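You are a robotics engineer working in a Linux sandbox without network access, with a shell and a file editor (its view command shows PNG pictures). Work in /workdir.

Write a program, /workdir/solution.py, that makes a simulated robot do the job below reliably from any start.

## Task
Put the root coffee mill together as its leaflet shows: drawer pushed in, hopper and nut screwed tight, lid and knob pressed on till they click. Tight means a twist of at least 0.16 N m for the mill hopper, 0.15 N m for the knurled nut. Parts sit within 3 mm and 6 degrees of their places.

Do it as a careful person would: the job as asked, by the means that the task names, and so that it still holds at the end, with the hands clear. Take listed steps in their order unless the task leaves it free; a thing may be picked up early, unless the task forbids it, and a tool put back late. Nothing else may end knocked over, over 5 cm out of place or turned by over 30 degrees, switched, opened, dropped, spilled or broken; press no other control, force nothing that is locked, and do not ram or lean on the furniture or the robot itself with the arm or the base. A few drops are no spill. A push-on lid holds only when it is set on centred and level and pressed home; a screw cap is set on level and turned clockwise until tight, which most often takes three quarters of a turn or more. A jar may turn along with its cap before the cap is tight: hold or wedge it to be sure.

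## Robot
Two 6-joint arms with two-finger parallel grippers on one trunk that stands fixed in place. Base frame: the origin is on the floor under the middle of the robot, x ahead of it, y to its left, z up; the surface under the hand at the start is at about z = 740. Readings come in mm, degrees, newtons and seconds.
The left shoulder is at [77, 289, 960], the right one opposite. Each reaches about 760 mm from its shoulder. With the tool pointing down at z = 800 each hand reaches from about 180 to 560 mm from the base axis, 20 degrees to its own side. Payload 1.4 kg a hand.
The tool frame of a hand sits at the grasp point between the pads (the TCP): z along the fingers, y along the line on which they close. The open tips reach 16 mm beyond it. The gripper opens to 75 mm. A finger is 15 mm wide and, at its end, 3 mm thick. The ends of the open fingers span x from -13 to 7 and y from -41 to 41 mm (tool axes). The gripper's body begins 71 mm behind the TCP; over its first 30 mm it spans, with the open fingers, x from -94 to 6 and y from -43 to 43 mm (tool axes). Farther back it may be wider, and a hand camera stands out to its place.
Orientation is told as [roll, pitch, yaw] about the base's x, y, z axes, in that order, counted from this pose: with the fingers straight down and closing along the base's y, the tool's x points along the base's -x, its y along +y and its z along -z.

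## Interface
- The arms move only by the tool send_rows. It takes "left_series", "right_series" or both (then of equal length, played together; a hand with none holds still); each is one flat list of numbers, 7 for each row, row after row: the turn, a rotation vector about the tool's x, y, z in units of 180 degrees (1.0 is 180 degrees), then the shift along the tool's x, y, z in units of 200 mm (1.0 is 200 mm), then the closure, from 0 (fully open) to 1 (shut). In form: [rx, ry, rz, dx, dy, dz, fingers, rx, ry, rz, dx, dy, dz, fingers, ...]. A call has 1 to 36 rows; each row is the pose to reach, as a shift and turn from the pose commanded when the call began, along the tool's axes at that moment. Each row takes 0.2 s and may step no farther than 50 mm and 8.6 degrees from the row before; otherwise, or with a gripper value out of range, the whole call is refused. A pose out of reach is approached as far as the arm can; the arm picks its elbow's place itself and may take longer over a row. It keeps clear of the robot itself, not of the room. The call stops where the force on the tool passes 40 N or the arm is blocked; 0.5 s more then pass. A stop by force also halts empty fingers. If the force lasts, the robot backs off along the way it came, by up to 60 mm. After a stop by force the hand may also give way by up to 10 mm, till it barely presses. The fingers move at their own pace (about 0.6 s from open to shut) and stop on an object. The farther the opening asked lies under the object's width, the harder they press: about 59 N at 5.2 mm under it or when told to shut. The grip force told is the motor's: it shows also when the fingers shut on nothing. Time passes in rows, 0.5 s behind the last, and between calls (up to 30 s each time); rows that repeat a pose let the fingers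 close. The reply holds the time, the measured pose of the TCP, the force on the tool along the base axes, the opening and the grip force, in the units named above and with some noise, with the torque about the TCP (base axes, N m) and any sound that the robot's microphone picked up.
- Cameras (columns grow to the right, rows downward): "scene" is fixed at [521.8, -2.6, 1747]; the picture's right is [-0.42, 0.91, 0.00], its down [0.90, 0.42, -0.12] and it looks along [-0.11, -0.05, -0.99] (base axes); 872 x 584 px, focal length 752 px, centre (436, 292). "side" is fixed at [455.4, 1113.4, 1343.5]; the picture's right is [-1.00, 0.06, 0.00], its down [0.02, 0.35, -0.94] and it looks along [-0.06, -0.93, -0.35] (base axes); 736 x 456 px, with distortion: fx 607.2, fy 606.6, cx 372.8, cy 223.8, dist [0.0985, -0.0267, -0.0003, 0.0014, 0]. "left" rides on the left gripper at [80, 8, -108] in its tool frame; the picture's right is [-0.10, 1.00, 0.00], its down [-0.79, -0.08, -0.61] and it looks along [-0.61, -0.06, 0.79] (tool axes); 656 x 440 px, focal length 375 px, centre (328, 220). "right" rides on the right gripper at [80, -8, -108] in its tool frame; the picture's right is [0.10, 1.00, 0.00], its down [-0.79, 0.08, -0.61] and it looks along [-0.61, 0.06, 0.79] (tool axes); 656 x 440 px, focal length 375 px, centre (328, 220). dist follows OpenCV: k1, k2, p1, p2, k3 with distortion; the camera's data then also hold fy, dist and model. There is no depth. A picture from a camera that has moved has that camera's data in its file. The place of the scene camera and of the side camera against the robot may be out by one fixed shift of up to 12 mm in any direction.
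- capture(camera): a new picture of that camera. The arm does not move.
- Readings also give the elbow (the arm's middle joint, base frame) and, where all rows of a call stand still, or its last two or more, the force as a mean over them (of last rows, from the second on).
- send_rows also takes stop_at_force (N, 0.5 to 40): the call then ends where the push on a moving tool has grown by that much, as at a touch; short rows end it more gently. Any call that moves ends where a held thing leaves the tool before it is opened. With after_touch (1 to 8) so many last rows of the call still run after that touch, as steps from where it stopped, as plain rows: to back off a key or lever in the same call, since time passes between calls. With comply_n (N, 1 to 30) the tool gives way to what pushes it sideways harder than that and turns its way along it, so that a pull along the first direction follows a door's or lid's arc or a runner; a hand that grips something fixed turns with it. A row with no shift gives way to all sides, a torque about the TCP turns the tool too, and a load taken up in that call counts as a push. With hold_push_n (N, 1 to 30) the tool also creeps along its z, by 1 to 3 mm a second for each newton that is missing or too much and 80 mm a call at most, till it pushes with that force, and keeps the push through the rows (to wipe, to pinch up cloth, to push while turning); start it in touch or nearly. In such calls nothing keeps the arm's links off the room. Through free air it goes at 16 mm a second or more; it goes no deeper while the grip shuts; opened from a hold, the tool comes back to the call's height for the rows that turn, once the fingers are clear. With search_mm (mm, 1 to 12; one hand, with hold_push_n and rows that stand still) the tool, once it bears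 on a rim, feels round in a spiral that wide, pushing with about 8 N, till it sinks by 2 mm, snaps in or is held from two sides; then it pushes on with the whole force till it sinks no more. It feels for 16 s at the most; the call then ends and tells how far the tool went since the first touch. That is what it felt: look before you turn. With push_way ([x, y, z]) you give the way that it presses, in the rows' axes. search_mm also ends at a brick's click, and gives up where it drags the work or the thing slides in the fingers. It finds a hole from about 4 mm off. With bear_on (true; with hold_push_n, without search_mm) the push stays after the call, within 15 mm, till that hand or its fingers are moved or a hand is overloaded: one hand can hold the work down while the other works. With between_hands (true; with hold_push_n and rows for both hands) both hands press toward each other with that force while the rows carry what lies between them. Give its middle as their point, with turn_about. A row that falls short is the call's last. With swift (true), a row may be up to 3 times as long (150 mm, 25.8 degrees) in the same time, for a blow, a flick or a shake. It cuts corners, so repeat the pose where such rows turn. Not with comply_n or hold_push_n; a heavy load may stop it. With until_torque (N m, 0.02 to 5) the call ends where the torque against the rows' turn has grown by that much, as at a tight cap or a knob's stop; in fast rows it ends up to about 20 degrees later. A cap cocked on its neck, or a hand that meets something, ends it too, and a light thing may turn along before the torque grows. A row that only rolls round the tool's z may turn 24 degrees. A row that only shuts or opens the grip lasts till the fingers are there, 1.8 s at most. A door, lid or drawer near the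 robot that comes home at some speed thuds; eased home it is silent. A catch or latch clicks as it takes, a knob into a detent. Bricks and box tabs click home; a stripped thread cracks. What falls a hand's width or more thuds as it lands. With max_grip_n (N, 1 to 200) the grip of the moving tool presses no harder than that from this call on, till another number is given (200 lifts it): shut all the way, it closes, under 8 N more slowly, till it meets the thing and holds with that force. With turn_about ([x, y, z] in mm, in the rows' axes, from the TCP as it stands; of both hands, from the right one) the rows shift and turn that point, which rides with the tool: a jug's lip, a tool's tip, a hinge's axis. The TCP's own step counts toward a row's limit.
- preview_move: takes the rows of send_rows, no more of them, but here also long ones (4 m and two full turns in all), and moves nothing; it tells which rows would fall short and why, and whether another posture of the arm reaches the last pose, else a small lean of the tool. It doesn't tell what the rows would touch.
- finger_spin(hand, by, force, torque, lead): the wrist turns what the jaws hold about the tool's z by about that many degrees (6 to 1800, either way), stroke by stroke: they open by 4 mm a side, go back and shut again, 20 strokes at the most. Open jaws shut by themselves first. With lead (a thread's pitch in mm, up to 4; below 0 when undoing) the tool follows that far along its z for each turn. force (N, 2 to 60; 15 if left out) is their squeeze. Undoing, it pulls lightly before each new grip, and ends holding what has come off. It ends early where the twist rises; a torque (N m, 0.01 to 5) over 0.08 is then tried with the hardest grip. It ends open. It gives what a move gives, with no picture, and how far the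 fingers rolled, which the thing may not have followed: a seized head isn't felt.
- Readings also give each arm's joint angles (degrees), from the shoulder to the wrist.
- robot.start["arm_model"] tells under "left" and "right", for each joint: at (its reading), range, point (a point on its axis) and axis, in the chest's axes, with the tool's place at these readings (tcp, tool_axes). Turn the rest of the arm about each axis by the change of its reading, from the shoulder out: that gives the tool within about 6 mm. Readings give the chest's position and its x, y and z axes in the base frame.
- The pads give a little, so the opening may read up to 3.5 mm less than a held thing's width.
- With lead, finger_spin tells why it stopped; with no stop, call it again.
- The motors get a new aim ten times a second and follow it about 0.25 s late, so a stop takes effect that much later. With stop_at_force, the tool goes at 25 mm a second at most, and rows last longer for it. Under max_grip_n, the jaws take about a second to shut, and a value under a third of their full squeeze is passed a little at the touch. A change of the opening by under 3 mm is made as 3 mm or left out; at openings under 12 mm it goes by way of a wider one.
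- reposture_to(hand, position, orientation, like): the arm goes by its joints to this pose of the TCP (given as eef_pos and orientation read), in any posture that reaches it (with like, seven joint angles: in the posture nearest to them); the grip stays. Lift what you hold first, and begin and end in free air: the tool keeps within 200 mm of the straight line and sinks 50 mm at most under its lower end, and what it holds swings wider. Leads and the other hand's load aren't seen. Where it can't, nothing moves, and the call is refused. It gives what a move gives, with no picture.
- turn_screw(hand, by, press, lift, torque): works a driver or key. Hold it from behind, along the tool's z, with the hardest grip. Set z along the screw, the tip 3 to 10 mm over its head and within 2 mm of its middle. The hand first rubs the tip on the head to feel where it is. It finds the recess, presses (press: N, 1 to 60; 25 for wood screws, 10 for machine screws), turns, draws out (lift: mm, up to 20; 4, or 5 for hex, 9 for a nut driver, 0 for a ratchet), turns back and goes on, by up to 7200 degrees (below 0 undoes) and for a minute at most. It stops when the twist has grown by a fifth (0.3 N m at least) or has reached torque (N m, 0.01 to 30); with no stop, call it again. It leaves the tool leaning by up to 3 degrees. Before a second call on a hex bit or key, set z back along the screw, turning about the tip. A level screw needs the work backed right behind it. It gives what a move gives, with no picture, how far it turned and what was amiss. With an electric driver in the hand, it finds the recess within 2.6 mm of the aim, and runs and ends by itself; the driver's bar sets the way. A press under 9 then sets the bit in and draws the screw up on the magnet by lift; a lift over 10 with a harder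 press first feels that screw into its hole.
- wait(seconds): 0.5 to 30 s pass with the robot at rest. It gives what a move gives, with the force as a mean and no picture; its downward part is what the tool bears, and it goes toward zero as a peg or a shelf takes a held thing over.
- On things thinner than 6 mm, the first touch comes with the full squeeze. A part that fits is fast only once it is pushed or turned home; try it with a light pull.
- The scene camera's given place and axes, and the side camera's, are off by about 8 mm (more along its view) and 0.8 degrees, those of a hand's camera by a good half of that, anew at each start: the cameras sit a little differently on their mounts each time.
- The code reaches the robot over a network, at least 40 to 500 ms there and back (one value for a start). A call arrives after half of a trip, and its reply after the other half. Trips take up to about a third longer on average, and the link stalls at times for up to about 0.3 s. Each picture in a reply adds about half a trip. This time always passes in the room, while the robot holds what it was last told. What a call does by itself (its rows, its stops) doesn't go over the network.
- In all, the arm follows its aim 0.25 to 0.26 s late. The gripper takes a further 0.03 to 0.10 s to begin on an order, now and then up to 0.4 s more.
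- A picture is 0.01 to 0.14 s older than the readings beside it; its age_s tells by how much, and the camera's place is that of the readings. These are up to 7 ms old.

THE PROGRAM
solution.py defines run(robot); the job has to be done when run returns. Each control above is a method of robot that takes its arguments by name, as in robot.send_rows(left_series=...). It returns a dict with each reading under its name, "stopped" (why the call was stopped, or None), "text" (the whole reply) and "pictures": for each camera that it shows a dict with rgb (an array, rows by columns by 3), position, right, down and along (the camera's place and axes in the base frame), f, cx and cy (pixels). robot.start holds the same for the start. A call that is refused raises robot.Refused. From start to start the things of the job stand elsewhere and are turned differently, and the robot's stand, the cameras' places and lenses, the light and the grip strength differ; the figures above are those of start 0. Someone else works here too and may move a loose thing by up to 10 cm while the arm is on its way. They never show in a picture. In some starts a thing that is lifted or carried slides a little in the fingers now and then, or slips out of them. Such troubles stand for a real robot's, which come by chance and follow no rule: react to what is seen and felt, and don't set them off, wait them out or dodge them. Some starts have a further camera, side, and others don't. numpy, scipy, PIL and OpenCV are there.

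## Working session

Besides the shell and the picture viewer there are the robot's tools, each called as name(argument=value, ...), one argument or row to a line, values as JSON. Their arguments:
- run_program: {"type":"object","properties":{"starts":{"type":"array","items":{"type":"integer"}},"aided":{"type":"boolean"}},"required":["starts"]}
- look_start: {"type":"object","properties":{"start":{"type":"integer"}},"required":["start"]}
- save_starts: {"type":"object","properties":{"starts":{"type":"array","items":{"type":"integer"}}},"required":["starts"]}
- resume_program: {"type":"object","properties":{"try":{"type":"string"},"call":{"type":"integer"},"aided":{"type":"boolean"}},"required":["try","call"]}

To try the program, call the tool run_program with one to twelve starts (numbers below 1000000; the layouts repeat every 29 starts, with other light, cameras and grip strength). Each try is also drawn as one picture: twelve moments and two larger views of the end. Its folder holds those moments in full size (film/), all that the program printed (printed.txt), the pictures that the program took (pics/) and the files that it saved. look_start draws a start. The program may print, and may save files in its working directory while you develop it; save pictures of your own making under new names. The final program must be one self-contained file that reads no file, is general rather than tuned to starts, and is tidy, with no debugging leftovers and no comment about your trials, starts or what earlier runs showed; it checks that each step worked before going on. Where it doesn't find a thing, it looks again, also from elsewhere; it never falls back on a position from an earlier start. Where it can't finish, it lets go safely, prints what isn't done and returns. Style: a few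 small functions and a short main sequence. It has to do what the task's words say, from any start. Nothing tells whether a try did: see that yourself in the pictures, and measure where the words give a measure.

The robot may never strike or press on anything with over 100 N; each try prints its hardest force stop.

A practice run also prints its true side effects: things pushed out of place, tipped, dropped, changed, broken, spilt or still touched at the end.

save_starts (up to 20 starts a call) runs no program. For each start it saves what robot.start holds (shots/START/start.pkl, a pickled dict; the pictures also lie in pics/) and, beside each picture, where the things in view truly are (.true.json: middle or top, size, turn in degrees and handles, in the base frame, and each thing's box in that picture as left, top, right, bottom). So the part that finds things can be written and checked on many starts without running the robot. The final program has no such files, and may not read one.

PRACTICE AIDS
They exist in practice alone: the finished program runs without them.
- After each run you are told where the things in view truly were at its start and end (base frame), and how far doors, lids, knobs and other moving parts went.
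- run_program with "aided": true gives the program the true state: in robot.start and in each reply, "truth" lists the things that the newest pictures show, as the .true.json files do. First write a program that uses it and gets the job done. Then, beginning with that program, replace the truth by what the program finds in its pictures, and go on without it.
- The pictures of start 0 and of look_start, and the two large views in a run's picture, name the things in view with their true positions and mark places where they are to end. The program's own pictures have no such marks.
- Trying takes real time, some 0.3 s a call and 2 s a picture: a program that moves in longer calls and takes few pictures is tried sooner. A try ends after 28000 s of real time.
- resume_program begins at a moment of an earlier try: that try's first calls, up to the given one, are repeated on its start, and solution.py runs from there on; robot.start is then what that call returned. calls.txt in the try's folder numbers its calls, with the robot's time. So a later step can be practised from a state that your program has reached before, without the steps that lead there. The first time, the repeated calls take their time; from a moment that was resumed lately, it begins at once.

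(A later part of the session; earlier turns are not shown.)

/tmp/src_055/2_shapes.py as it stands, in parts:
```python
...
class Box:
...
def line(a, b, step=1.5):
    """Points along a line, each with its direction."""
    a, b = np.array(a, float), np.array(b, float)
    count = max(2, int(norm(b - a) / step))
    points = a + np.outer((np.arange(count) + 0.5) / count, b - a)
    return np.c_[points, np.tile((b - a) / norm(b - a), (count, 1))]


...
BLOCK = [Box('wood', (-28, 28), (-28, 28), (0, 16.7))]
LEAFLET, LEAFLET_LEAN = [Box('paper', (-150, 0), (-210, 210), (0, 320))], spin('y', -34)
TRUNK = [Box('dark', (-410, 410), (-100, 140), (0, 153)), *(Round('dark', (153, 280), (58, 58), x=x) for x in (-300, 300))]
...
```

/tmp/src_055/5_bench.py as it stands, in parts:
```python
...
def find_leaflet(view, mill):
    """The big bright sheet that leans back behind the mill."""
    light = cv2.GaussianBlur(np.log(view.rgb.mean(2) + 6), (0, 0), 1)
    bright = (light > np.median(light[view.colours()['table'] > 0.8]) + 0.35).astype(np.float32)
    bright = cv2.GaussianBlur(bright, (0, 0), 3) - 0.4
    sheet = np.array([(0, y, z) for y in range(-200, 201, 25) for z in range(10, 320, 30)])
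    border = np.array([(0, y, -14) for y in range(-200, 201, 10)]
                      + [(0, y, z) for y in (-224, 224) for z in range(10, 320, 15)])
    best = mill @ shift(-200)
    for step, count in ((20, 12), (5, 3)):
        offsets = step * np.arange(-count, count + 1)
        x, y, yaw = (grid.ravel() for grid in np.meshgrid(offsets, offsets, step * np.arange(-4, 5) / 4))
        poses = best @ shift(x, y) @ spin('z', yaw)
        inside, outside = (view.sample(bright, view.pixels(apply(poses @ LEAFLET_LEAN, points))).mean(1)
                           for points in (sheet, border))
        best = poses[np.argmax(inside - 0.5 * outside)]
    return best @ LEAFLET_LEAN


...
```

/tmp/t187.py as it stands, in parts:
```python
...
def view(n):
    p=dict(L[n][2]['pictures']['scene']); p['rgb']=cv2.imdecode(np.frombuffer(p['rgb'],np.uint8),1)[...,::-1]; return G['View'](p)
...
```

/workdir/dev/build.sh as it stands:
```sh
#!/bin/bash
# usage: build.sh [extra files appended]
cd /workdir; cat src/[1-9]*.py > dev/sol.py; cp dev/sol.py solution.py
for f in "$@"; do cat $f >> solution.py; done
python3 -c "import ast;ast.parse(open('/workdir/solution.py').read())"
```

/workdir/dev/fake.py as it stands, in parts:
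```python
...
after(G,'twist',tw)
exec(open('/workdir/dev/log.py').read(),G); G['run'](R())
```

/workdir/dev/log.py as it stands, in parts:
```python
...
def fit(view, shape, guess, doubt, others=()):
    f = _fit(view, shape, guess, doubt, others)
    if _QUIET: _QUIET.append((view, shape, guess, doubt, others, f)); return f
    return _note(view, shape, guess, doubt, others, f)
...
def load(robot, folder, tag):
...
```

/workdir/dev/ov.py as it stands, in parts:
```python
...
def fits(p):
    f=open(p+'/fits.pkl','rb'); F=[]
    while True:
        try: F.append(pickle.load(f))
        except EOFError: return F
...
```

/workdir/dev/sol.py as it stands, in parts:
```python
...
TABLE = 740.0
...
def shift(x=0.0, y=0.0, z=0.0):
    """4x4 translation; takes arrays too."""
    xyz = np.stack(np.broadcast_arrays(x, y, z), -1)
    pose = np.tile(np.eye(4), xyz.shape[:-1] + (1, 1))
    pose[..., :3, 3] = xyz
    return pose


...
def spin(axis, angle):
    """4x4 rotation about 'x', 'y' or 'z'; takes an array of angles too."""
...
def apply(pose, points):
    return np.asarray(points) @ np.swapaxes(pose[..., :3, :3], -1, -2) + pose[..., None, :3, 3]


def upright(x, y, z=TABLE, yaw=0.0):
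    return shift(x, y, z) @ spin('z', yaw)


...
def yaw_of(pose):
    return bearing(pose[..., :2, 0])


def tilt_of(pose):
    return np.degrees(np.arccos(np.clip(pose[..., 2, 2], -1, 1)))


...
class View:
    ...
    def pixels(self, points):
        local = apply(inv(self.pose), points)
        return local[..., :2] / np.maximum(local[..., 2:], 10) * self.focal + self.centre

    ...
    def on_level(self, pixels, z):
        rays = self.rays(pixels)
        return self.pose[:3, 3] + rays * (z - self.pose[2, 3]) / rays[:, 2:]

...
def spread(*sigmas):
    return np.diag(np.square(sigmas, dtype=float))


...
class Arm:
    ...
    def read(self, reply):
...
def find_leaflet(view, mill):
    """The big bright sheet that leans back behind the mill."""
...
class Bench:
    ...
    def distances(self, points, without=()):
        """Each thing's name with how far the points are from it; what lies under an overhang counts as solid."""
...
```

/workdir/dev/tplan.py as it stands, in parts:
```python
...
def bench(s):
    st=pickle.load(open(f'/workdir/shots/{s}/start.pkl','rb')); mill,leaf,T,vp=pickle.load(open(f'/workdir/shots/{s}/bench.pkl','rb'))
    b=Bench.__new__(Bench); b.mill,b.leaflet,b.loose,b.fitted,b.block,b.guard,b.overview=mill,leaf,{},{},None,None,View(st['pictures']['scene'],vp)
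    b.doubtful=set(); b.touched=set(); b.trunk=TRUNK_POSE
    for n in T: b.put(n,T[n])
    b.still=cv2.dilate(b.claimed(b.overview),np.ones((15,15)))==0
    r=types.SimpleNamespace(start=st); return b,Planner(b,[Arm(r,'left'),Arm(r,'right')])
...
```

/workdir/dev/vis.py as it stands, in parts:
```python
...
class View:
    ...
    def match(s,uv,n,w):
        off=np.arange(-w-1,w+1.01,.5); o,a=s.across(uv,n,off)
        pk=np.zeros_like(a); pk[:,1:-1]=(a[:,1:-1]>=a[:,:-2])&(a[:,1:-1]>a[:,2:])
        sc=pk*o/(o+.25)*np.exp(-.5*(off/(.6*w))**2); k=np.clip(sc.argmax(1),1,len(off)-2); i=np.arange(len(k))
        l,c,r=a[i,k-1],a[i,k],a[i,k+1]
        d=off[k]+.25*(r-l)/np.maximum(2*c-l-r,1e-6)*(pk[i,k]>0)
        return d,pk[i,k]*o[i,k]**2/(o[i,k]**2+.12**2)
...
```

View /tmp/a.png

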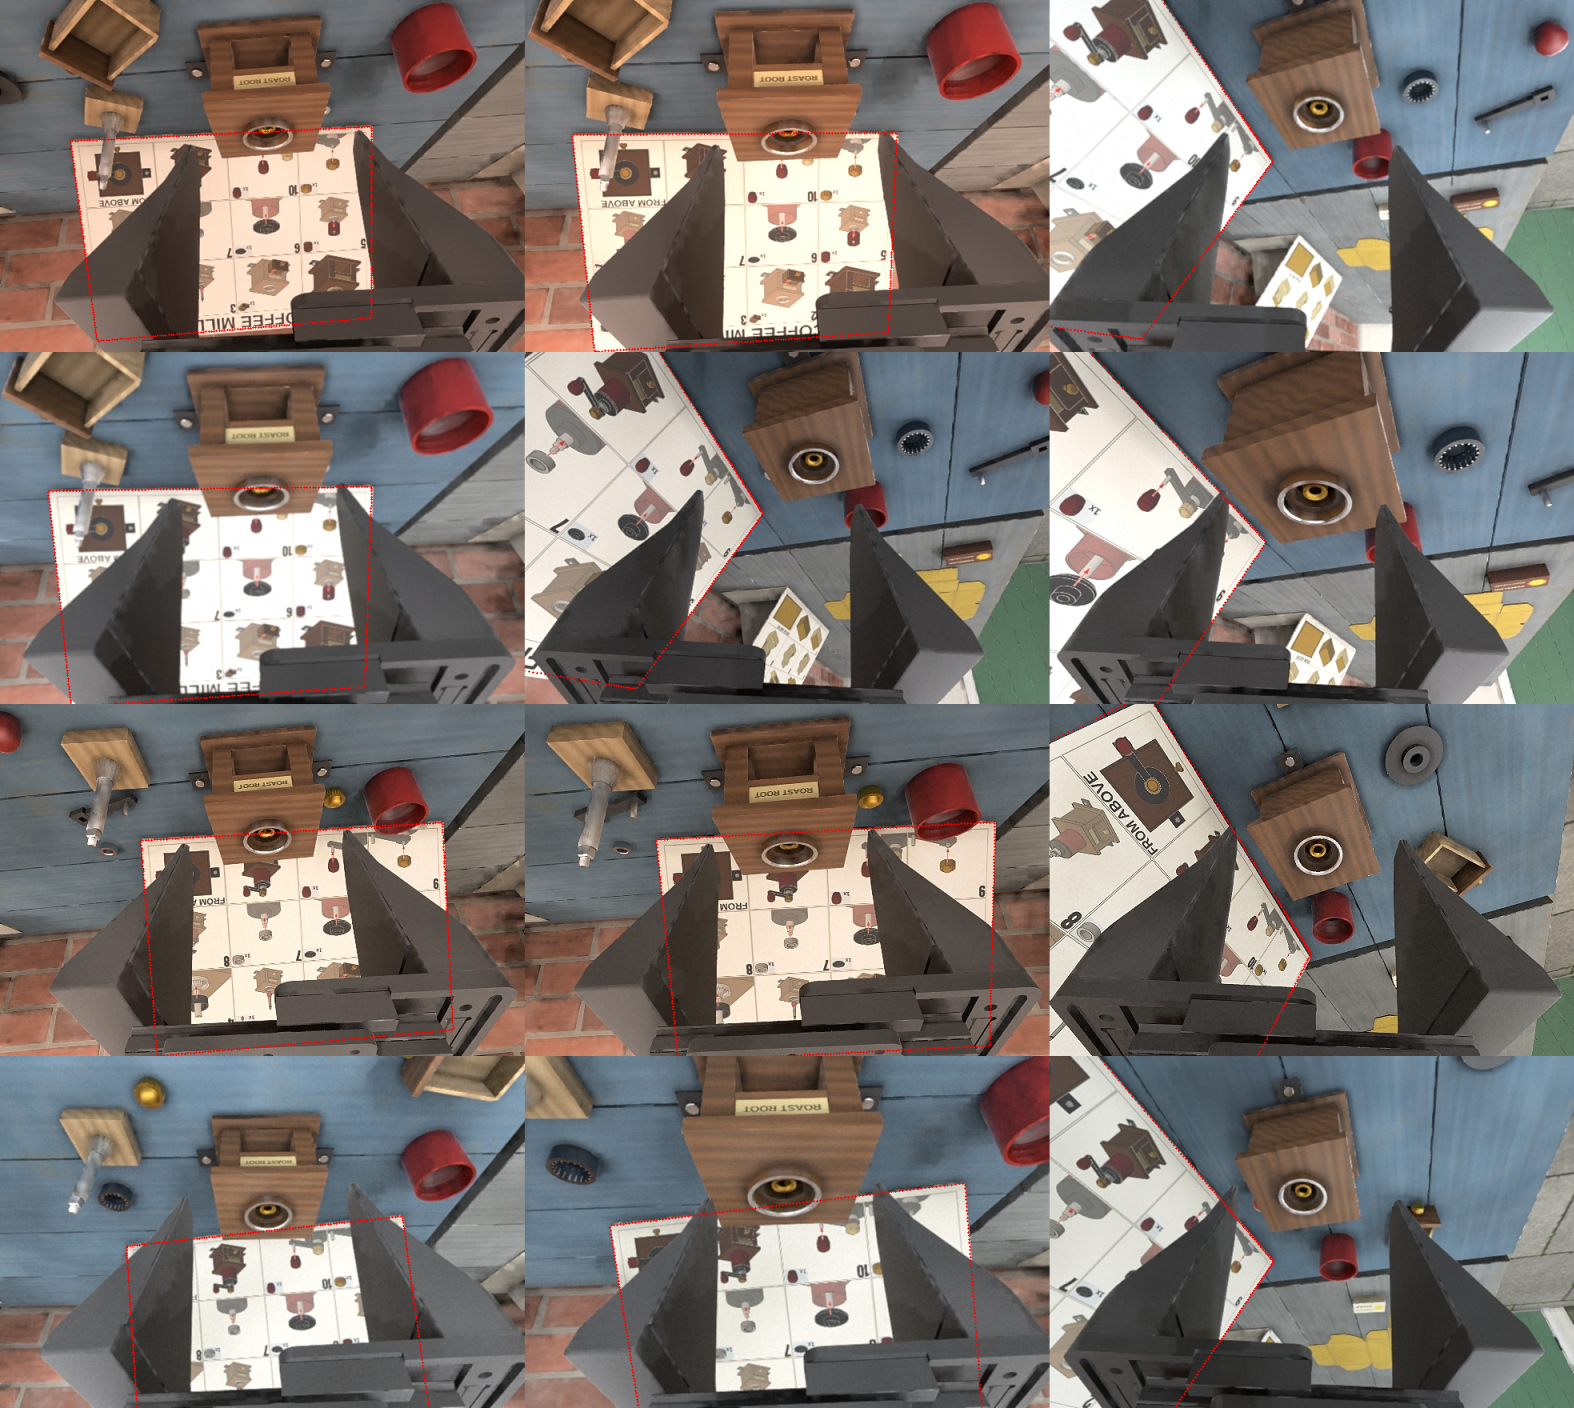

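```bash
cd /workdir; cat > /tmp/ed.py <<'E'
import sys; sys.path.insert(0,'/tmp'); from e import sub
sub('/workdir/src/2_shapes.py',"LEAFLET, LEAFLET_LEAN = [Box('paper', (-150, 0), (-210, 210), (0, 320))], spin('y', -34)",
"LEAFLET, LEAFLET_LEAN = [Box('paper', (-150, 0), (-210, 210), (-7, 300))], shift(z=6) @ spin('y', -30)")
sub('/workdir/src/5_bench.py','''    sheet = np.array([(0, y, z) for y in range(-200, 201, 25) for z in range(10, 320, 30)])
    border = np.array([(0, y, -14) for y in range(-200, 201, 10)]
                      + [(0, y, z) for y in (-224, 224) for z in range(10, 320, 15)])
''','''    sheet = np.array([(0, y, z) for y in range(-200, 201, 25) for z in range(10, 297, 28)])
    border = np.array([(0, y, -14) for y in range(-200, 201, 10)]
                      + [(0, y, z) for y in (-224, 224) for z in range(10, 297, 15)])
''')
sub('/workdir/src/5_bench.py','''    return best @ LEAFLET_LEAN
''','''    corners = [(0, -210, 0), (0, 210, 0), (0, 210, 297), (0, -210, 297)]
    edges = np.vstack([line(a, b, 4) for a, b in zip(corners, np.roll(corners, 1, 0))])
    found = fit(view, edges, best @ LEAFLET_LEAN, spread(12, 10, 10, 0.5, 1, 3)).pose
    foot = view.on_level(view.pixels(found[None, :3, 3]), TABLE + LEAFLET_LEAN[2, 3])[0]
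    return upright(*foot[:2], yaw=yaw_of(found)) @ LEAFLET_LEAN
''')
E
python3 /tmp/ed.py; dev/build.sh dev/log.py; cat > /tmp/tleaf5.py <<'E'
import sys,time; sys.path.insert(0,'/workdir/dev'); import ck, numpy as np, glob, json, pickle, os, cv2, rd
res={}
for run in sorted(glob.glob('/workdir/runs/05[0156]_*'))[int(sys.argv[1])::2]:
    run=os.path.basename(run); l=int(run.split('start')[1])%29
    try: G,h=ck.get(run,0)
    except Exception as e: continue
    b=h.bench; P=G['inv'](b.mill)@G['find_leaflet'](b.overview,b.mill)
    n=P[:2,0]/np.linalg.norm(P[:2,0]); foot=P[:3,3]-P[:3,2]*P[2,3]/P[2,2]
    print('L%02d'%l,run,'d %.0f along %.0f yaw %.1f'%(-foot[:2]@n,-foot[:2]@[-n[1],n[0]],G['yaw_of'](P)))
E
(OMP_NUM_THREADS=1 python3 /tmp/tleaf5.py 0 > /tmp/o1 &); OMP_NUM_THREADS=1 python3 /tmp/tleaf5.py 1 > /tmp/o2; sleep 3; sort /tmp/o1 /tmp/o2; sed -n 36,110p dev/log.py | cut -c1-260
```

```text
L00 055_start203 d 142 along -8 yaw 4.5
L01 056_start233 d 187 along -34 yaw 3.3
L03 050_start148 d 162 along -98 yaw 3.6
L03 055_start206 d 165 along -99 yaw 3.6
L04 056_start236 d 178 along 8 yaw 2.2
L05 050_start150 d 98 along 48 yaw -3.3
L05 051_start179 d 99 along 48 yaw -3.0
L05 055_start208 d 96 along 48 yaw -3.1
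L05 056_start237 d 96 along 49 yaw -3.1
L05 056_start266 d 95 along 49 yaw -3.2
L06 050_start151 d 199 along 8 yaw 3.6
L06 055_start209 d 199 along 9 yaw 2.9
L07 050_start152 d 120 along -48 yaw -3.3
L07 051_start181 d 124 along -49 yaw -3.3
L07 055_start210 d 124 along -49 yaw -2.9
L07 056_start239 d 120 along -49 yaw -2.0
L08 055_start211 d 198 along 35 yaw -0.1
L09 055_start212 d 184 along -13 yaw -0.2
L10 056_start242 d 145 along -54 yaw -4.8
L11 050_start156 d 197 along -83 yaw -0.7
L11 056_start243 d 199 along -83 yaw -0.5
L12 051_start186 d 157 along -34 yaw -0.9
L12 056_start244 d 156 along -33 yaw -0.9
L13 051_start187 d 136 along -30 yaw 8.7
L13 055_start216 d 132 along -29 yaw 9.1
L13 056_start245 d 136 along -31 yaw 9.0
L14 050_start159 d 198 along -3 yaw 1.4
L14 051_start188 d 193 along -3 yaw 1.7
L14 055_start217 d 190 along -4 yaw 1.7
L14 056_start246 d 194 along -4 yaw 1.3
L15 051_start189 d 161 along 22 yaw -0.5
L15 056_start247 d 164 along 22 yaw -1.4
L16 050_start161 d 185 along -2 yaw 1.8
L16 051_start190 d 181 along -2 yaw 2.5
L16 055_start219 d 183 along 0 yaw 2.9
L17 051_start191 d 183 along 23 yaw -1.1
L18 050_start163 d 188 along -19 yaw 4.0
L18 055_start221 d 186 along -22 yaw 4.6
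L18 056_start250 d 189 along -21 yaw 4.0
L19 051_start193 d 186 along -44 yaw 2.1
L20 050_start165 d 144 along -115 yaw 4.3
L20 051_start194 d 143 along -111 yaw 4.3
L20 055_start223 d 144 along -113 yaw 3.3
L22 051_start196 d 194 along -46 yaw 2.4
L25 050_start170 d 177 along -11 yaw -6.9
L27 050_start172 d 174 along 10 yaw 3.1
L27 051_start201 d 175 along 11 yaw 1.5
L28 050_start173 d 176 along 39 yaw 0.7
    if not _QUIET: dbg(f'  fit {name} s={f.support:.2f} n={f.count} d={difference(f.pose, guess)}')
    return f
_held = Hands.see_held
def _sh(self, view, *a):
    _QUIET.append(0); before = self.gripped
    try: return _held(self, view, *a)
    finally:
        Q = _QUIET[1:]; _QUIET.clear()
        slid = max(Q[1:] or Q, key=lambda q: q[-1].support)
        _note(*(Q[0] if self.gripped is before else slid))
        if self.gripped is not before or slid[-1].support > Q[0][-1].support + 0.03: dbg('  SLID' if self.gripped is not before else '  (wide)', f'{Q[0][-1].support:.2f} {slid[-1].support:.2f}', difference(slid[-1].pose, Q[0][2]))
Hands.see_held = _sh
def _short(p): return 'None' if p is None else f'{p[:3,3]} {to_vector(inv(spin("z",yaw_of(p)))@p)[3:5]} yaw {yaw_of(p):.1f}'
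def _wrap(owner, name, before=None, after=None):
    fn = owner[name] if isinstance(owner, dict) else getattr(owner, name)
    def traced(*a, **k):
        if before: before(*a, **k)
        r = fn(*a, **k)
        if after: after(r, *a, **k)
        return r
    traced.__name__ = name
    owner.__setitem__(name, traced) if isinstance(owner, dict) else setattr(owner, name, traced)
def _say(n): return lambda *a, **k: dbg(f't={_ROBOT[0].t:.0f}', n, *[x for x in a if isinstance(x, (str, int, float))])
for _n in ('descend', 'drag', 'take', 'put_down', 'survey', 'recover'): _wrap(Hands, _n, _say(_n))
for _n in ('lower', 'leave', 'check', 'reach'): _wrap(globals(), _n, _say(_n))
_lag = lambda a: a.command - a.rest
_wrap(Hands, 'locate', after=lambda p, h: dbg('   AT', _short(p), 'gap', h.arm.gap, 'lag', _lag(h.arm)))
_wrap(Hands, 'see_fitted', after=lambda p, h, name, *a, **k: dbg('   SEEN', name, _short(inv(h.bench.mill) @ h.bench.fitted[name] if p else None)))
_wrap(Hands, 'examine', after=lambda r, h, name, g: dbg('   EXAM', name, r, centre(name, g), '->', centre(name, h.bench.loose[name]), 'tilt', round(tilt_of(h.bench.loose[name]))))
_wrap(Hands, 'inspect', after=lambda r, h, name: r or dbg('   INSPECT', name, r))
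_wrap(Hands, 'survey', after=lambda r, h: dbg('   DOUBTFUL', h.bench.doubtful))
_wrap(Arm, 'lean', lambda *a: dbg('   LEAN'))
_wrap(globals(), 'read_square', after=lambda r, h, n: dbg('   SQUARE', wrap(yaw_of(inv(h.bench.mill) @ h.bench.fitted[n]), 90)))
_wrap(globals(), 'turn_crank', lambda h, d: dbg('turn_crank', d))
_wrap(Hands, 'see_crank', after=lambda r, h: dbg('   CRANK', round(r, 1)))
_wrap(Planner, 'next_carry', after=lambda c, *a: dbg('CARRY', c.name, c.arm.side, 'pitch', *(round(np.degrees(np.arctan2(-(p @ c.tool)[2, 0], -(p @ c.tool)[2, 2]))) for p in (a[0].bench.loose[c.name], c.goal)), 'cost', round(c.cost, 1), 'tip', round(c.hold.tip
_wrap(globals(), 'tighten', lambda h, n, s: dbg(f't={_ROBOT[0].t:.0f} tighten', s.arm.side, round(tilt_of(s.tool @ DOWN)), s.angle, round(s.cost, 1)))
def _tw(r, h, *a):
    a, g = h.arm, h.bench.guard
    dbg('   TWIST', r, 'T', 100 * np.array(a.reply[a.side + '_ft_torque']), 'F', a.reply[a.side + '_contact_force'], 'lag', _lag(a), 'gap', a.gap, *(('guard', _lag(g)) if g else ()))
_wrap(globals(), 'twist', after=_tw)
_follow = Arm.follow
def _f(self, path, *a, **k):
    q0 = self.q; _follow(self, path, *a, **k)
    dbg('  follow', self.side[0], int(abs(path[-1] - q0).max()), 'miss', spin('z', -self.q[0])[:3, :3] @ difference(self.pose, self.pose_at(path[-1]))[:3], '' if k.get('free', a[1] if len(a) > 1 else True) else 'contact')
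Arm.follow = _f
def _pl(r, arm, *a, **k):
    if _sys._getframe(2).f_code.co_name == 'press': dbg('   PRESS', _short(inv(_H[0].bench.mill) @ arm.pose @ _H[0].in_hand), 'F', arm.reply[arm.side + '_contact_force'])
    if _sys._getframe(2).f_code.co_name == 'pull_tight': dbg('   PULL', arm.twist, 'yaw', round(yaw_of(arm.pose), 1))
_wrap(Arm, 'play', after=_pl)
Trouble.__init__ = lambda s, *a: (Exception.__init__(s, *a), dbg('TROUBLE', *a))[0]
_wrap(globals(), 'attempt', lambda h, step, name: (_H.append(h), save(h, f'{([s[0].__name__ + s[1] for s in STEPS] + [step.__name__ + name]).index(step.__name__ + name)}'), dbg(f't={_ROBOT[0].t:.0f} STEP', step.__name__, name)))
_run = run
def run(robot):
    try: return _run(_Log(robot))
    finally: dbg(f't={_ROBOT[0].t:.0f} END cpu', round(_time.process_time()), 'wall', round(_time.time() - _ROBOT[0].t0))
def save(h, tag):
    b = dict(vars(h.bench)); ov = b.pop('overview'); b['guard'] = None; c = h.carry
    d = dict(arms=[{k: v for k, v in vars(a).items() if k not in ('robot', 'reply', 'other')} for a in h.arms], bench=b, ov=(ov.rgb.astype(np.uint8), ov.focal, ov.centre, ov.pose),
             hands={k: v for k, v in vars(h).items() if k not in ('robot', 'arms', 'arm', 'bench', 'planner', 'carry')}, arm=h.arms.index(h.arm), n=_ROBOT[0].n,
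             carry=c and dict(vars(c), arm=h.arms.index(c.arm), hold=vars(c.hold)))
    _pk.dump(d, open(f'ck_{tag}.pkl', 'wb'))
def load(robot, folder, tag):
    d = _pk.load(open(f'/workdir/runs/{folder}/ck_{tag}.pkl', 'rb')); h = Hands.__new__(Hands); vars(h).update(d['hands']); h.robot = robot; h.arms = []
    for s in d['arms']:
        a = Arm.__new__(Arm); vars(a).update(s); a.robot = robot; a.reply = robot.start; h.arms.append(a); vars(a).setdefault('caution', np.zeros(6))
    h.arms[0].other, h.arms[1].other = h.arms[::-1]; d['bench'].setdefault('trunk', TRUNK_POSE); d['bench'].setdefault('touched', set())
    h.bench = Bench.__new__(Bench); vars(h.bench).update(d['bench']); rgb, f, c, pose = d['ov']
    h.bench.overview = View(dict(rgb=rgb, f=f, cx=c[0] + .5, cy=c[1] + .5), pose); h.planner = Planner(h.bench, h.arms); h.arm = h.arms[d['arm']]
    c = d['carry']; h.carry = c and Carry(**dict(c, arm=h.arms[c['arm']], hold=Hold(**c['hold']))); _H.append(h)
    return h
```

```bash
cd /workdir; python3 - <<'E'
import sys; sys.path.insert(0,'/tmp'); from e import sub
sub('/workdir/dev/log.py',"    c = d['carry'];","    if tilt_of(h.bench.leaflet) > 32: h.bench.leaflet = find_leaflet(h.bench.overview, h.bench.mill)\n    c = d['carry'];")
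E
dev/build.sh dev/log.py; cat > /tmp/near.py <<'E'
import sys,time,re; sys.path.insert(0,'/workdir/dev'); import ck, numpy as np, glob, os, rd, ov
np.set_printoptions(precision=0,suppress=True,linewidth=200)
for run in sys.argv[1:]:
    G,h=ck.get(run,0); b=h.bench; inv,apply=G['inv'],G['apply']; b.loose={}; b.block=None
    L=rd.load('/workdir/runs/'+run,False); fits={}
    for F in ov.fits('/workdir/runs/'+run):
        if F['name']=='mill' and F['support']>0.35 and F['count']>150 and L[F['n']][2]['pictures']:
            cam=list(L[F['n']][2]['pictures'])[0]
            if cam!='scene': fits[F['n']]=cam,F
    dbg={}
    for l in open(f'/workdir/runs/{run}/dbg.txt'):
        m=re.match(r'\[(\d+)\]\s+(.*)',l)
        if m and ('follow' in l or 'TROUBLE' in l or 'take' in l or 'drag' in l): dbg[int(m[1])]=dbg.get(int(m[1]),'')+' '+m[2].strip()
    print('==',run); anchor={}
    for n,(name,kw,o) in enumerate(L):
        for a in h.arms:
            if a.side+'_finger_gap' in o: a.read(o)
        if n in fits:
            cam,F=fits[n]; a=h.arms[cam=='right']
            anchor[cam]=b.mill@inv(F['pose'])@F['view']@inv(a.mount)@inv(G['forward'](cam,a.q))
        if n not in dbg: continue
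        for a in h.arms:
            if a.side not in anchor: continue
            T=anchor[a.side]@G['forward'](a.side,a.q); P,need=G['hand_points'](a.gap,a.mount); out=''
            if T[2,3]>800: 
                things=('leaflet',)
            else: things=('leaflet','mill')
            for thing,d in b.distances(apply(T,P)):
                k=(d-need).argmin()
                if thing in things and (d-need)[k]<(0 if thing=='leaflet' else -2.5) and (thing=='leaflet' or P[k,2]<-20): out+=f' {thing} {(d-need)[k]:.1f} at {P[k]}'
            if out: print(n,a.side[0],'z %.0f'%(T[2,3]-740),out,'|',dbg[n][:90])
E
(OMP_NUM_THREADS=1 python3 /tmp/near.py 056_start237 055_start208 055_start203 056_start266 > /tmp/o1 2>&1 &); OMP_NUM_THREADS=1 python3 /tmp/near.py 055_start210 051_start181 051_start179 050_start150 056_start245 056_start246 > /tmp/o2 2>&1; sleep 3; cat /tmp/o1 /tmp/o2 | cut -c1-170
```

```text
== 056_start237
== 055_start208
356 r z 28  leaflet -0.4 at [  6. -61. -52.] |  follow r 2 miss [5.8 1.4 4.8]
372 r z 30  mill -6.0 at [  6.  20. -52.] |  follow r 17 miss [-0.8  0.6 -3. ]
374 r z 33  mill -7.4 at [  92.  -10. -126.] |  follow r 1 miss [6.1 2.4 6.6]
376 r z 32  mill -5.6 at [  92.  -10. -126.] |  follow r 1 miss [7.1 0.7 9. ]
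377 r z 32  mill -4.5 at [  92.  -10. -126.] |  follow r 1 miss [5.8 0.1 9.6]
378 r z 31  mill -6.5 at [  92.  -10. -126.] |  follow r 0 miss [6.8 1.5 8. ] TROUBLE the right hand is held up
395 r z 33  mill -6.7 at [  92.  -10. -126.] |  follow r 2 miss [5.3 1.5 6.8]
397 r z 31  mill -6.8 at [  92.  -10. -126.] |  follow r 0 miss [7.2 1.7 8.5]
398 r z 31  mill -6.3 at [  92.  -10. -126.] |  follow r 0 miss [6.5 1.5 8.5]
399 r z 31  mill -6.6 at [  92.  -10. -126.] |  follow r 0 miss [6.4 1.8 8. ] TROUBLE the right hand is held up
400 r z 30  mill -7.2 at [  92.  -10. -126.] |  EVENT {'reach': "rm can: row 1 (row 1: the arm can't take that pose from this posture; sh
435 r z 28  leaflet -0.9 at [  6. -62. -52.] |  follow r 1 miss [5.4 0.8 5.7]
436 r z 27  leaflet -1.2 at [  6. -62. -52.] |  follow r 0 miss [6.5 2.  4.3]
437 r z 29  leaflet -0.1 at [  6. -62. -52.] |  follow r 1 miss [4.2 0.2 6.2]
== 055_start203
== 056_start266
== 055_start210
265 r z 23  mill -2.9 at [  6.  45. -71.] |  follow r 2 miss [-0.4  0.2 -0.1]
267 r z 23  mill -3.0 at [  6.  45. -71.] |  follow r 0 miss [0.8 0.  4.1]
268 r z 23  mill -3.2 at [  6.  45. -71.] |  follow r 0 miss [1.6 0.2 4.1]
269 r z 24  mill -2.9 at [  6.  45. -71.] |  follow r 0 miss [ 2.6 -0.2  4.5]
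270 r z 23  mill -3.4 at [  6.  45. -71.] |  follow r 0 miss [ 2.3 -0.4  4. ]
271 r z 20  mill -6.1 at [  6.  45. -71.] |  follow r 0 miss [0.7 0.  0.9] t=815 drag
292 r z 22  leaflet -1.8 at [  91.   -5. -119.] |  follow r 2 miss [ 0.8 -0.6  1. ]
294 r z 19  leaflet -1.4 at [  91.   -5. -119.] |  follow r 0 miss [ 0.2 -0.9  3. ]
295 r z 20  leaflet -2.3 at [  91.   -5. -119.] |  follow r 0 miss [ 1.8 -0.8  3.2]
296 r z 15  leaflet -3.6 at [  91.   -5. -119.] |  follow r 0 miss [-0.3 -0.8 -0.9] t=895 take
298 r z 34  mill -3.0 at [  6.  45. -71.] |  follow r 3 miss [-2.3  0.6 -6.6]
== 051_start181
305 r z 47  mill -5.5 at [  88.   -9. -120.] |  follow r 8 miss [2.4 1.2 3.8]
307 r z 22  mill -3.9 at [  6.  45. -71.] |  follow r 2 miss [-0.9 -2.8 -1.9]
309 r z 23  mill -3.5 at [  60.    0. -118.] |  follow r 0 miss [0.6 0.8 3.6]
310 r z 23  mill -3.9 at [  60.    0. -118.] |  follow r 0 miss [ 3.6 -0.5  3.6]
311 r z 18  mill -7.6 at [  6.  45. -71.] |  follow r 1 miss [-2.2 -0.5 -0.8]
312 r z 21  mill -5.5 at [  6.  45. -71.] |  follow r 1 miss [1.9 0.6 1.5] t=859 drag
== 051_start179
82 r z 25  mill -3.5 at [  6.  45. -71.] |  follow r 1 miss [ 0.8 -0.6  0.7]
84 r z 25  mill -3.9 at [  6.  45. -71.] |  follow r 1 miss [ 2.7 -0.6  4.8]
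85 r z 25  mill -4.0 at [  6.  45. -71.] |  follow r 1 miss [0.9 0.1 4.6]
86 r z 25  mill -4.1 at [  6.  45. -71.] |  follow r 1 miss [ 1.1 -0.2  4.2]
87 r z 25  mill -4.5 at [  6.  45. -71.] |  follow r 0 miss [1.1 0.1 4.1]
88 r z 25  mill -4.6 at [  6.  45. -71.] |  follow r 0 miss [ 2.  -0.3  4.1] TROUBLE the right hand is held up
== 050_start150
107 r z 22  mill -3.6 at [  87.   -5. -117.] |  follow r 0 miss [-0.1 -0.6 -1. ] t=351 take
== 056_start245
== 056_start246
```

```bash
cd /workdir; sed -i 's/(0 if thing==.leaflet. else -2.5)/float(os.environ.get("TH",0))/' /tmp/near.py; TH=8 OMP_NUM_THREADS=1 python3 /tmp/near.py 056_start237 055_start203 056_start266 | cut -c1-170 | head -70; sed -n '/STEP set_on spindle/,/CARRY spindle/p' runs/056_start237/dbg.txt | cut -c1-150 | grep -v "fit mill" | head -90
```

```text
== 056_start237
57 l z 42  mill 4.1 at [-40. -40. -22.] |  follow l 16 miss [1.1 0.2 3.4] contact
82 r z 26  mill -1.1 at [  6.  45. -71.] |  follow r 1 miss [-0.2 -0.2 -0.9]
84 r z 29  mill 1.7 at [  6.  45. -71.] |  follow r 0 miss [3.  0.  5.9]
85 r z 30  mill 3.4 at [  6.  45. -71.] |  follow r 0 miss [4.  0.1 7.4]
86 r z 23  mill -0.8 at [  6.  30. -71.] |  follow r 1 miss [ 0.3 -0.   0.6] t=294 take
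109 r z 44  mill -0.0 at [  6. -35. -32.] |  follow r 7 miss [-0.3 -0.2  0.7]
111 r z 35  mill 2.3 at [  6. -39. -42.] |  follow r 2 miss [ 5.9 -0.6  8.2]
113 r z 31  mill 2.8 at [  79.  -11. -116.] |  follow r 0 miss [5.3 0.1 4.7]
114 r z 31  mill 3.0 at [  6. -39. -42.] |  follow r 0 miss [4.3 0.3 5.5]
115 r z 29  mill 1.9 at [  79.  -11. -116.] |  follow r 0 miss [5.1 0.  3.5]
116 r z 31  mill 3.1 at [  6. -39. -42.] |  follow r 0 miss [4.7 0.8 4.9]
117 r z 30  mill 2.3 at [  79.  -11. -116.] |  follow r 0 miss [5.1 0.4 3.7] TROUBLE the right hand is held up
129 r z 45  mill 1.0 at [  6. -19. -42.] |  follow r 6 miss [1.9 0.  4. ]
131 r z 30  mill 0.9 at [  6. -19. -52.] |  follow r 2 miss [ 7.3 -0.2  5.1]
133 r z 27  mill -0.1 at [  79.  -11. -116.] |  follow r 0 miss [7.5 0.2 5.8]
134 r z 27  mill 0.3 at [  79.  -11. -116.] |  follow r 1 miss [7.2 0.2 5.6]
135 r z 27  mill 0.3 at [  79.  -11. -116.] |  follow r 0 miss [7.2 0.  5.5]
136 r z 26  mill -0.6 at [  79.  -11. -116.] |  follow r 0 miss [6.8 0.3 4.7] TROUBLE the right hand is held up
148 r z 39  mill -1.2 at [  6. -35. -32.] |  follow r 8 miss [-0.8 -0.5 -3.6]
150 r z 29  mill 0.6 at [  6. -39. -42.] |  follow r 1 miss [ 3.6 -0.3  2. ]
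152 r z 27  mill 0.9 at [  6. -39. -42.] |  follow r 0 miss [ 3.9 -0.   4.5]
153 r z 26  mill 0.4 at [  79.  -11. -116.] |  follow r 0 miss [ 4.3 -0.2  3.2]
154 r z 26  mill 0.4 at [  6. -43. -52.] |  follow r 1 miss [4.2 0.7 3.3]
155 r z 26  mill 0.2 at [  6. -43. -52.] |  follow r 0 miss [3.2 1.  3. ]
156 r z 25  mill -0.0 at [  6. -43. -52.] |  follow r 0 miss [2.9 0.8 2.8]
157 r z 26  mill 0.2 at [  6. -43. -52.] |  follow r 0 miss [3.4 0.7 3. ] t=576 take
159 r z 43  mill 0.6 at [  6. -26. -32.] |  follow r 4 miss [-6.3  1.1 -7.8]
160 r z 44  mill 0.0 at [  6. -26. -32.] |  follow r 1 miss [-6.  -0.6 -6.2]
371 r z 77  leaflet 7.1 at [-92.  20. -52.] |  follow r 30 miss [ 0.4 -0.6 -0.1]
== 055_start203
25 r z 27  mill 6.5 at [  6. -44. -52.] |  follow r 1 miss [ 0.1 -0.   0.7] t=95 take
72 l z 39  mill 5.3 at [-40. -40. -22.] |  follow l 12 miss [1.  0.2 1.2] contact
122 r z 48  mill 2.5 at [  6.  26. -32.] |  follow r 6 miss [ 2.7 -0.8  4.2]
124 r z 40  mill 2.0 at [  6.  26. -42.] |  follow r 2 miss [ 8.4  0.9 10.6]
126 r z 36  mill -0.2 at [  6.  26. -52.] |  follow r 1 miss [10.5  2.  10.7]
127 r z 34  mill -0.0 at [  6.  26. -52.] |  follow r 1 miss [11.1  2.   9.4] TROUBLE the right hand is held up
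129 r z 55  mill 0.9 at [  6.  33. -32.] |  follow r 6 miss [-11.8  -2.  -18.2]
141 r z 25  mill 2.4 at [  6. -45. -71.] |  follow r 2 miss [-1.5  0.7 -1.7]
143 r z 29  mill 5.6 at [  6. -45. -71.] |  follow r 0 miss [ 3.1 -0.6  5. ]
144 r z 25  mill 3.3 at [  6. -45. -71.] |  follow r 0 miss [ 1.1 -0.   1.5]
145 r z 25  mill 3.1 at [  6. -45. -71.] |  follow r 0 miss [1.  0.2 1.4] t=498 take
== 056_start266
60 l z 41  mill 4.0 at [-40.  40. -22.] |  follow l 16 miss [1.  0.6 3.3] contact
85 r z 28  mill 0.6 at [  6.  45. -71.] |  follow r 2 miss [ 0.4 -0.2  1.5]
87 r z 24  mill -2.2 at [  84.   -8. -116.] |  follow r 0 miss [0.4 0.5 1.1] t=291 take
163 r z 40  mill 2.8 at [  84.   -8. -116.] |  follow r 3 miss [ 1.1 -0.3  1.3]
165 r z 38  mill 2.6 at [  84.   -8. -116.] |  follow r 0 miss [1.1 0.3 3.9]
166 r z 34  mill 2.1 at [  30.    0. -118.] |  follow r 0 miss [ 0.2 -0.2 -0.7] t=487 take
168 r z 47  mill -0.1 at [  84.   -8. -116.] |  follow r 3 miss [ -5.7  -0.6 -11.5]
170 r z 53  mill 1.7 at [  84.   -8. -116.] |  follow r 0 miss [-3.3 -0.8 -5.4]
288 r z 26  leaflet 5.1 at [-92.  18. -52.] |  follow r 3 miss [ 0.6 -0.4  0.8]
290 r z 21  leaflet 4.3 at [-92.  18. -52.] |  follow r 0 miss [0.5 0.2 0.9] t=858 take
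357 r z 26  mill 7.2 at [-38. -39. -42.] |  follow r 3 miss [0.3 0.  0.6]
359 r z 26  mill 6.7 at [-38. -39. -42.] |  follow r 0 miss [3.5 0.3 4.7]
360 r z 21  mill 5.6 at [-31. -44. -52.] |  follow r 0 miss [ 0.9 -0.2  0.5] t=1037 take
[74] t=251 STEP set_on spindle
[74] CARRY nut right pitch 20 20 cost 12.3 tip 4 ('aside', array([435.1, -27.7]), 0)
[75]   follow r 71 miss [-0.3 -0.9  0.6] 
[76]   fit nut s=0.74 n=153 d=[-0.3  0.6  0.   0.   0.  -0. ]
[76]   fit nut s=0.74 n=153 d=[-0.8 -0.3  0.   0.   0.  -0. ]
[76]   fit nut s=0.74 n=153 d=[-0.1 -0.2  0.2  0.  -0.  -0. ]
[76] t=266 descend
[78]   follow r 27 miss [-2.3  1.  -5.2] 
[80]   follow r 1 miss [-1.6  0.4 -1.2] 
[82]   follow r 1 miss [-0.2 -0.2 -0.9] 
[84]   follow r 0 miss [3.  0.  5.9] 
[85]   follow r 0 miss [4.  0.1 7.4] 
[86]   follow r 1 miss [ 0.3 -0.   0.6] 
[86] t=294 take
[88]   follow r 4 miss [-0.8 -0.1 -1.7] 
[89]   follow r 1 miss [-3.6 -0.3 -9.9] 
[89] t=303 put_down
[90] EVENT {'stopped': 'stopped in row 7 (right hand): the held thing left the tool; the commanded pose is now the measured one'}
[90] TROUBLE the right arm did not arrive: stopped in row 7 (right hand): the held thing left the tool; the commanded pose is now the measured one
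[90] t=306 recover
[93]   follow r 6 miss [-1.3  0.3 -4.3] 
[93] t=314 survey
[95]   follow r 106 miss [ 0.9 -0.1  1.2] 
[96]    DOUBTFUL {'nut'}
[96] t=324 survey
[97]    DOUBTFUL {'nut'}
[100]   follow r 115 miss [ 2.8 -2.5  6.1] 
[101]   fit nut s=0.35 n=140 d=[ 0.2 -1.2 -1.1  4.5  1.2 -5.7]
[101]   fit nut s=0.36 n=126 d=[ 1.  -0.6 -0.3  3.2 -0.6 -5.4]
[101]   fit nut s=0.30 n=137 d=[-0.2  0.9 -1.   2.4  5.6  6.4]
[101]   fit nut s=0.65 n=140 d=[  2.4  -0.4  -1.1   6.4 -21.4  -3.7]
[101]   fit nut s=0.33 n=133 d=[ -2.8   0.7   0.4   3.1 -16.4   2.5]
[101]   fit nut s=0.63 n=140 d=[  2.2  -2.5  -0.5 -15.1 -10.2   0.8]
[101]   fit nut s=0.30 n=139 d=[-0.8 -0.3 -0.3  1.8  2.2 -3.1]
[101]   fit nut s=0.32 n=126 d=[-0.5 -1.   1.6 -4.4 12.9  7.8]
[101]   fit nut s=0.29 n=120 d=[ 3.4  4.3  0.2 -1.6  1.8  0.8]
[101]   fit nut s=0.28 n=131 d=[ 3.9 -3.9 -0.3  3.2  5.7 -0.3]
[101]   fit nut s=0.36 n=125 d=[-1.4 -1.8 -0.1 -3.6  7.2 13.9]
[101]   fit nut s=0.64 n=141 d=[ -0.7  -3.   -0.8 -21.1  13.8   5.1]
[101]   fit nut s=0.48 n=136 d=[ -1.8   2.7   0.1 -20.5   0.7   3. ]
[101]   fit nut s=0.48 n=133 d=[ 1.1 -1.9 -0.8  6.3  7.4  0. ]
[101]   fit nut s=0.62 n=142 d=[-2.1  1.4  0.6  5.4  7.1  0. ]
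[101]   fit nut s=0.34 n=141 d=[ 0.3  0.4 -1.3  7.6 -7.9  5.2]
[101]   fit nut s=0.32 n=140 d=[ -1.5  -0.9   1.4 -18.8   1.1   6.3]
[101]   fit nut s=0.49 n=135 d=[  3.    1.    0.1 -15.5  25.1   5.8]
[101]   fit nut s=0.44 n=132 d=[ -2.3  -0.2  -0.4   0.8  -1.6 -14.3]
[101]   fit nut s=0.28 n=131 d=[-0.3 -1.3  0.7  3.5 -3.1  1.7]
[101]   fit nut s=0.36 n=146 d=[ 1.6 -0.3 -2.4 14.2 -3.2 13.6]
[101]   fit nut s=0.44 n=136 d=[-0.8  1.2 -0.2  0.  -0.6  9. ]
[101]   fit nut s=0.34 n=129 d=[ -2.9   2.5   0.5 -12.5  -1.9 -13.6]
[101]   fit nut s=0.37 n=145 d=[ -0.5  -0.3  -2.3  13.7   3.1 -10.1]
[102]   follow r 13 miss [-1.2  2.1 -3.4] 
[103]   fit nut s=0.63 n=140 d=[ 1.2 -0.9 -0.1 -0.3 -0.7 -0. ]
[103]   fit nut s=0.61 n=140 d=[ 1.  -1.  -0.  -0.8 -0.3  0.1]
[103]   fit nut s=0.63 n=138 d=[ 1.1 -1.  -0.1 -1.  -0.6  0.1]
[103]   fit nut s=0.65 n=139 d=[-0.3 -0.5 -0.1  1.4  0.4 -0.1]
[103]   fit nut s=0.43 n=136 d=[-0.7  0.2 -1.1  0.   1.   0.1]
[103]   fit nut s=0.41 n=136 d=[-0.7  0.2 -1.  -0.1  0.6  0.1]
[103]   fit nut s=0.43 n=136 d=[-0.9 -0.4 -1.2  1.7  1.1 -0.1]
[103]   fit nut s=0.28 n=136 d=[-1.3  0.5 -0.5  0.2 -1.3  0.8]
[103]   fit nut s=0.29 n=135 d=[-0.9  0.5 -0.7  0.2 -0.6 -0.8]
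[103]   fit nut s=0.26 n=147 d=[-0.6 -0.7 -0.1 -0.9  0.5 -2. ]
[103]    EXAM nut True [ 585.9 -116.5  755. ] -> [ 586.6 -115.1  748.5] tilt 0
[103] CARRY nut right pitch 18 18 cost 13.2 tip 4 ('aside', array([411.1, -99.7]), 0)
[104]   follow r 12 miss [-0.4  0.4  3.1] 
[105]   fit nut s=0.46 n=138 d=[ 4.4 -3.5  0.   0.   0.   0. ]
[105]   fit nut s=0.46 n=138 d=[ 0.3 -0.5 -0.   0.   0.  -0. ]
[105]   fit nut s=0.46 n=138 d=[ 0.2 -0.1 -0.1  0.   0.  -0. ]
[105] t=368 descend
[107]   follow r 92 miss [-1.9 -0.  -6.6] 
[109]   follow r 7 miss [-0.3 -0.2  0.7] 
[111]   follow r 2 miss [ 5.9 -0.6  8.2] 
[113]   follow r 0 miss [5.3 0.1 4.7] 
[114]   follow r 0 miss [4.3 0.3 5.5] 
[115]   follow r 0 miss [5.1 0.  3.5] 
[116]   follow r 0 miss [4.7 0.8 4.9] 
[117]   follow r 0 miss [5.1 0.4 3.7] 
[117] TROUBLE the right hand is held up
[117] t=405 recover
[119]   follow r 7 miss [-7.1 -0.8 -7.9] 
[119] t=411 survey
[121]   follow r 99 miss [-0.2 -0.2  2.5] 
[122]    DOUBTFUL set()
[122] CARRY nut right pitch 20 20 cost 16.1 tip 4 ('aside', array([411.1, -99.7]), 0)
[124]   follow r 114 miss [ 2.7 -1.9  7.7] 
[125]   fit nut s=0.44 n=144 d=[-0.2 -0.1 -0.   0.   0.   0. ]
[125]   fit nut s=0.44 n=143 d=[ 0.2 -0.3 -0.   0.   0.   0. ]
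[125]   fit nut s=0.44 n=143 d=[ 0.1 -0.  -0.1  0.   0.  -0. ]
[125] t=453 descend
[127]   follow r 100 miss [-1.5 -0.1 -4.9] 
```

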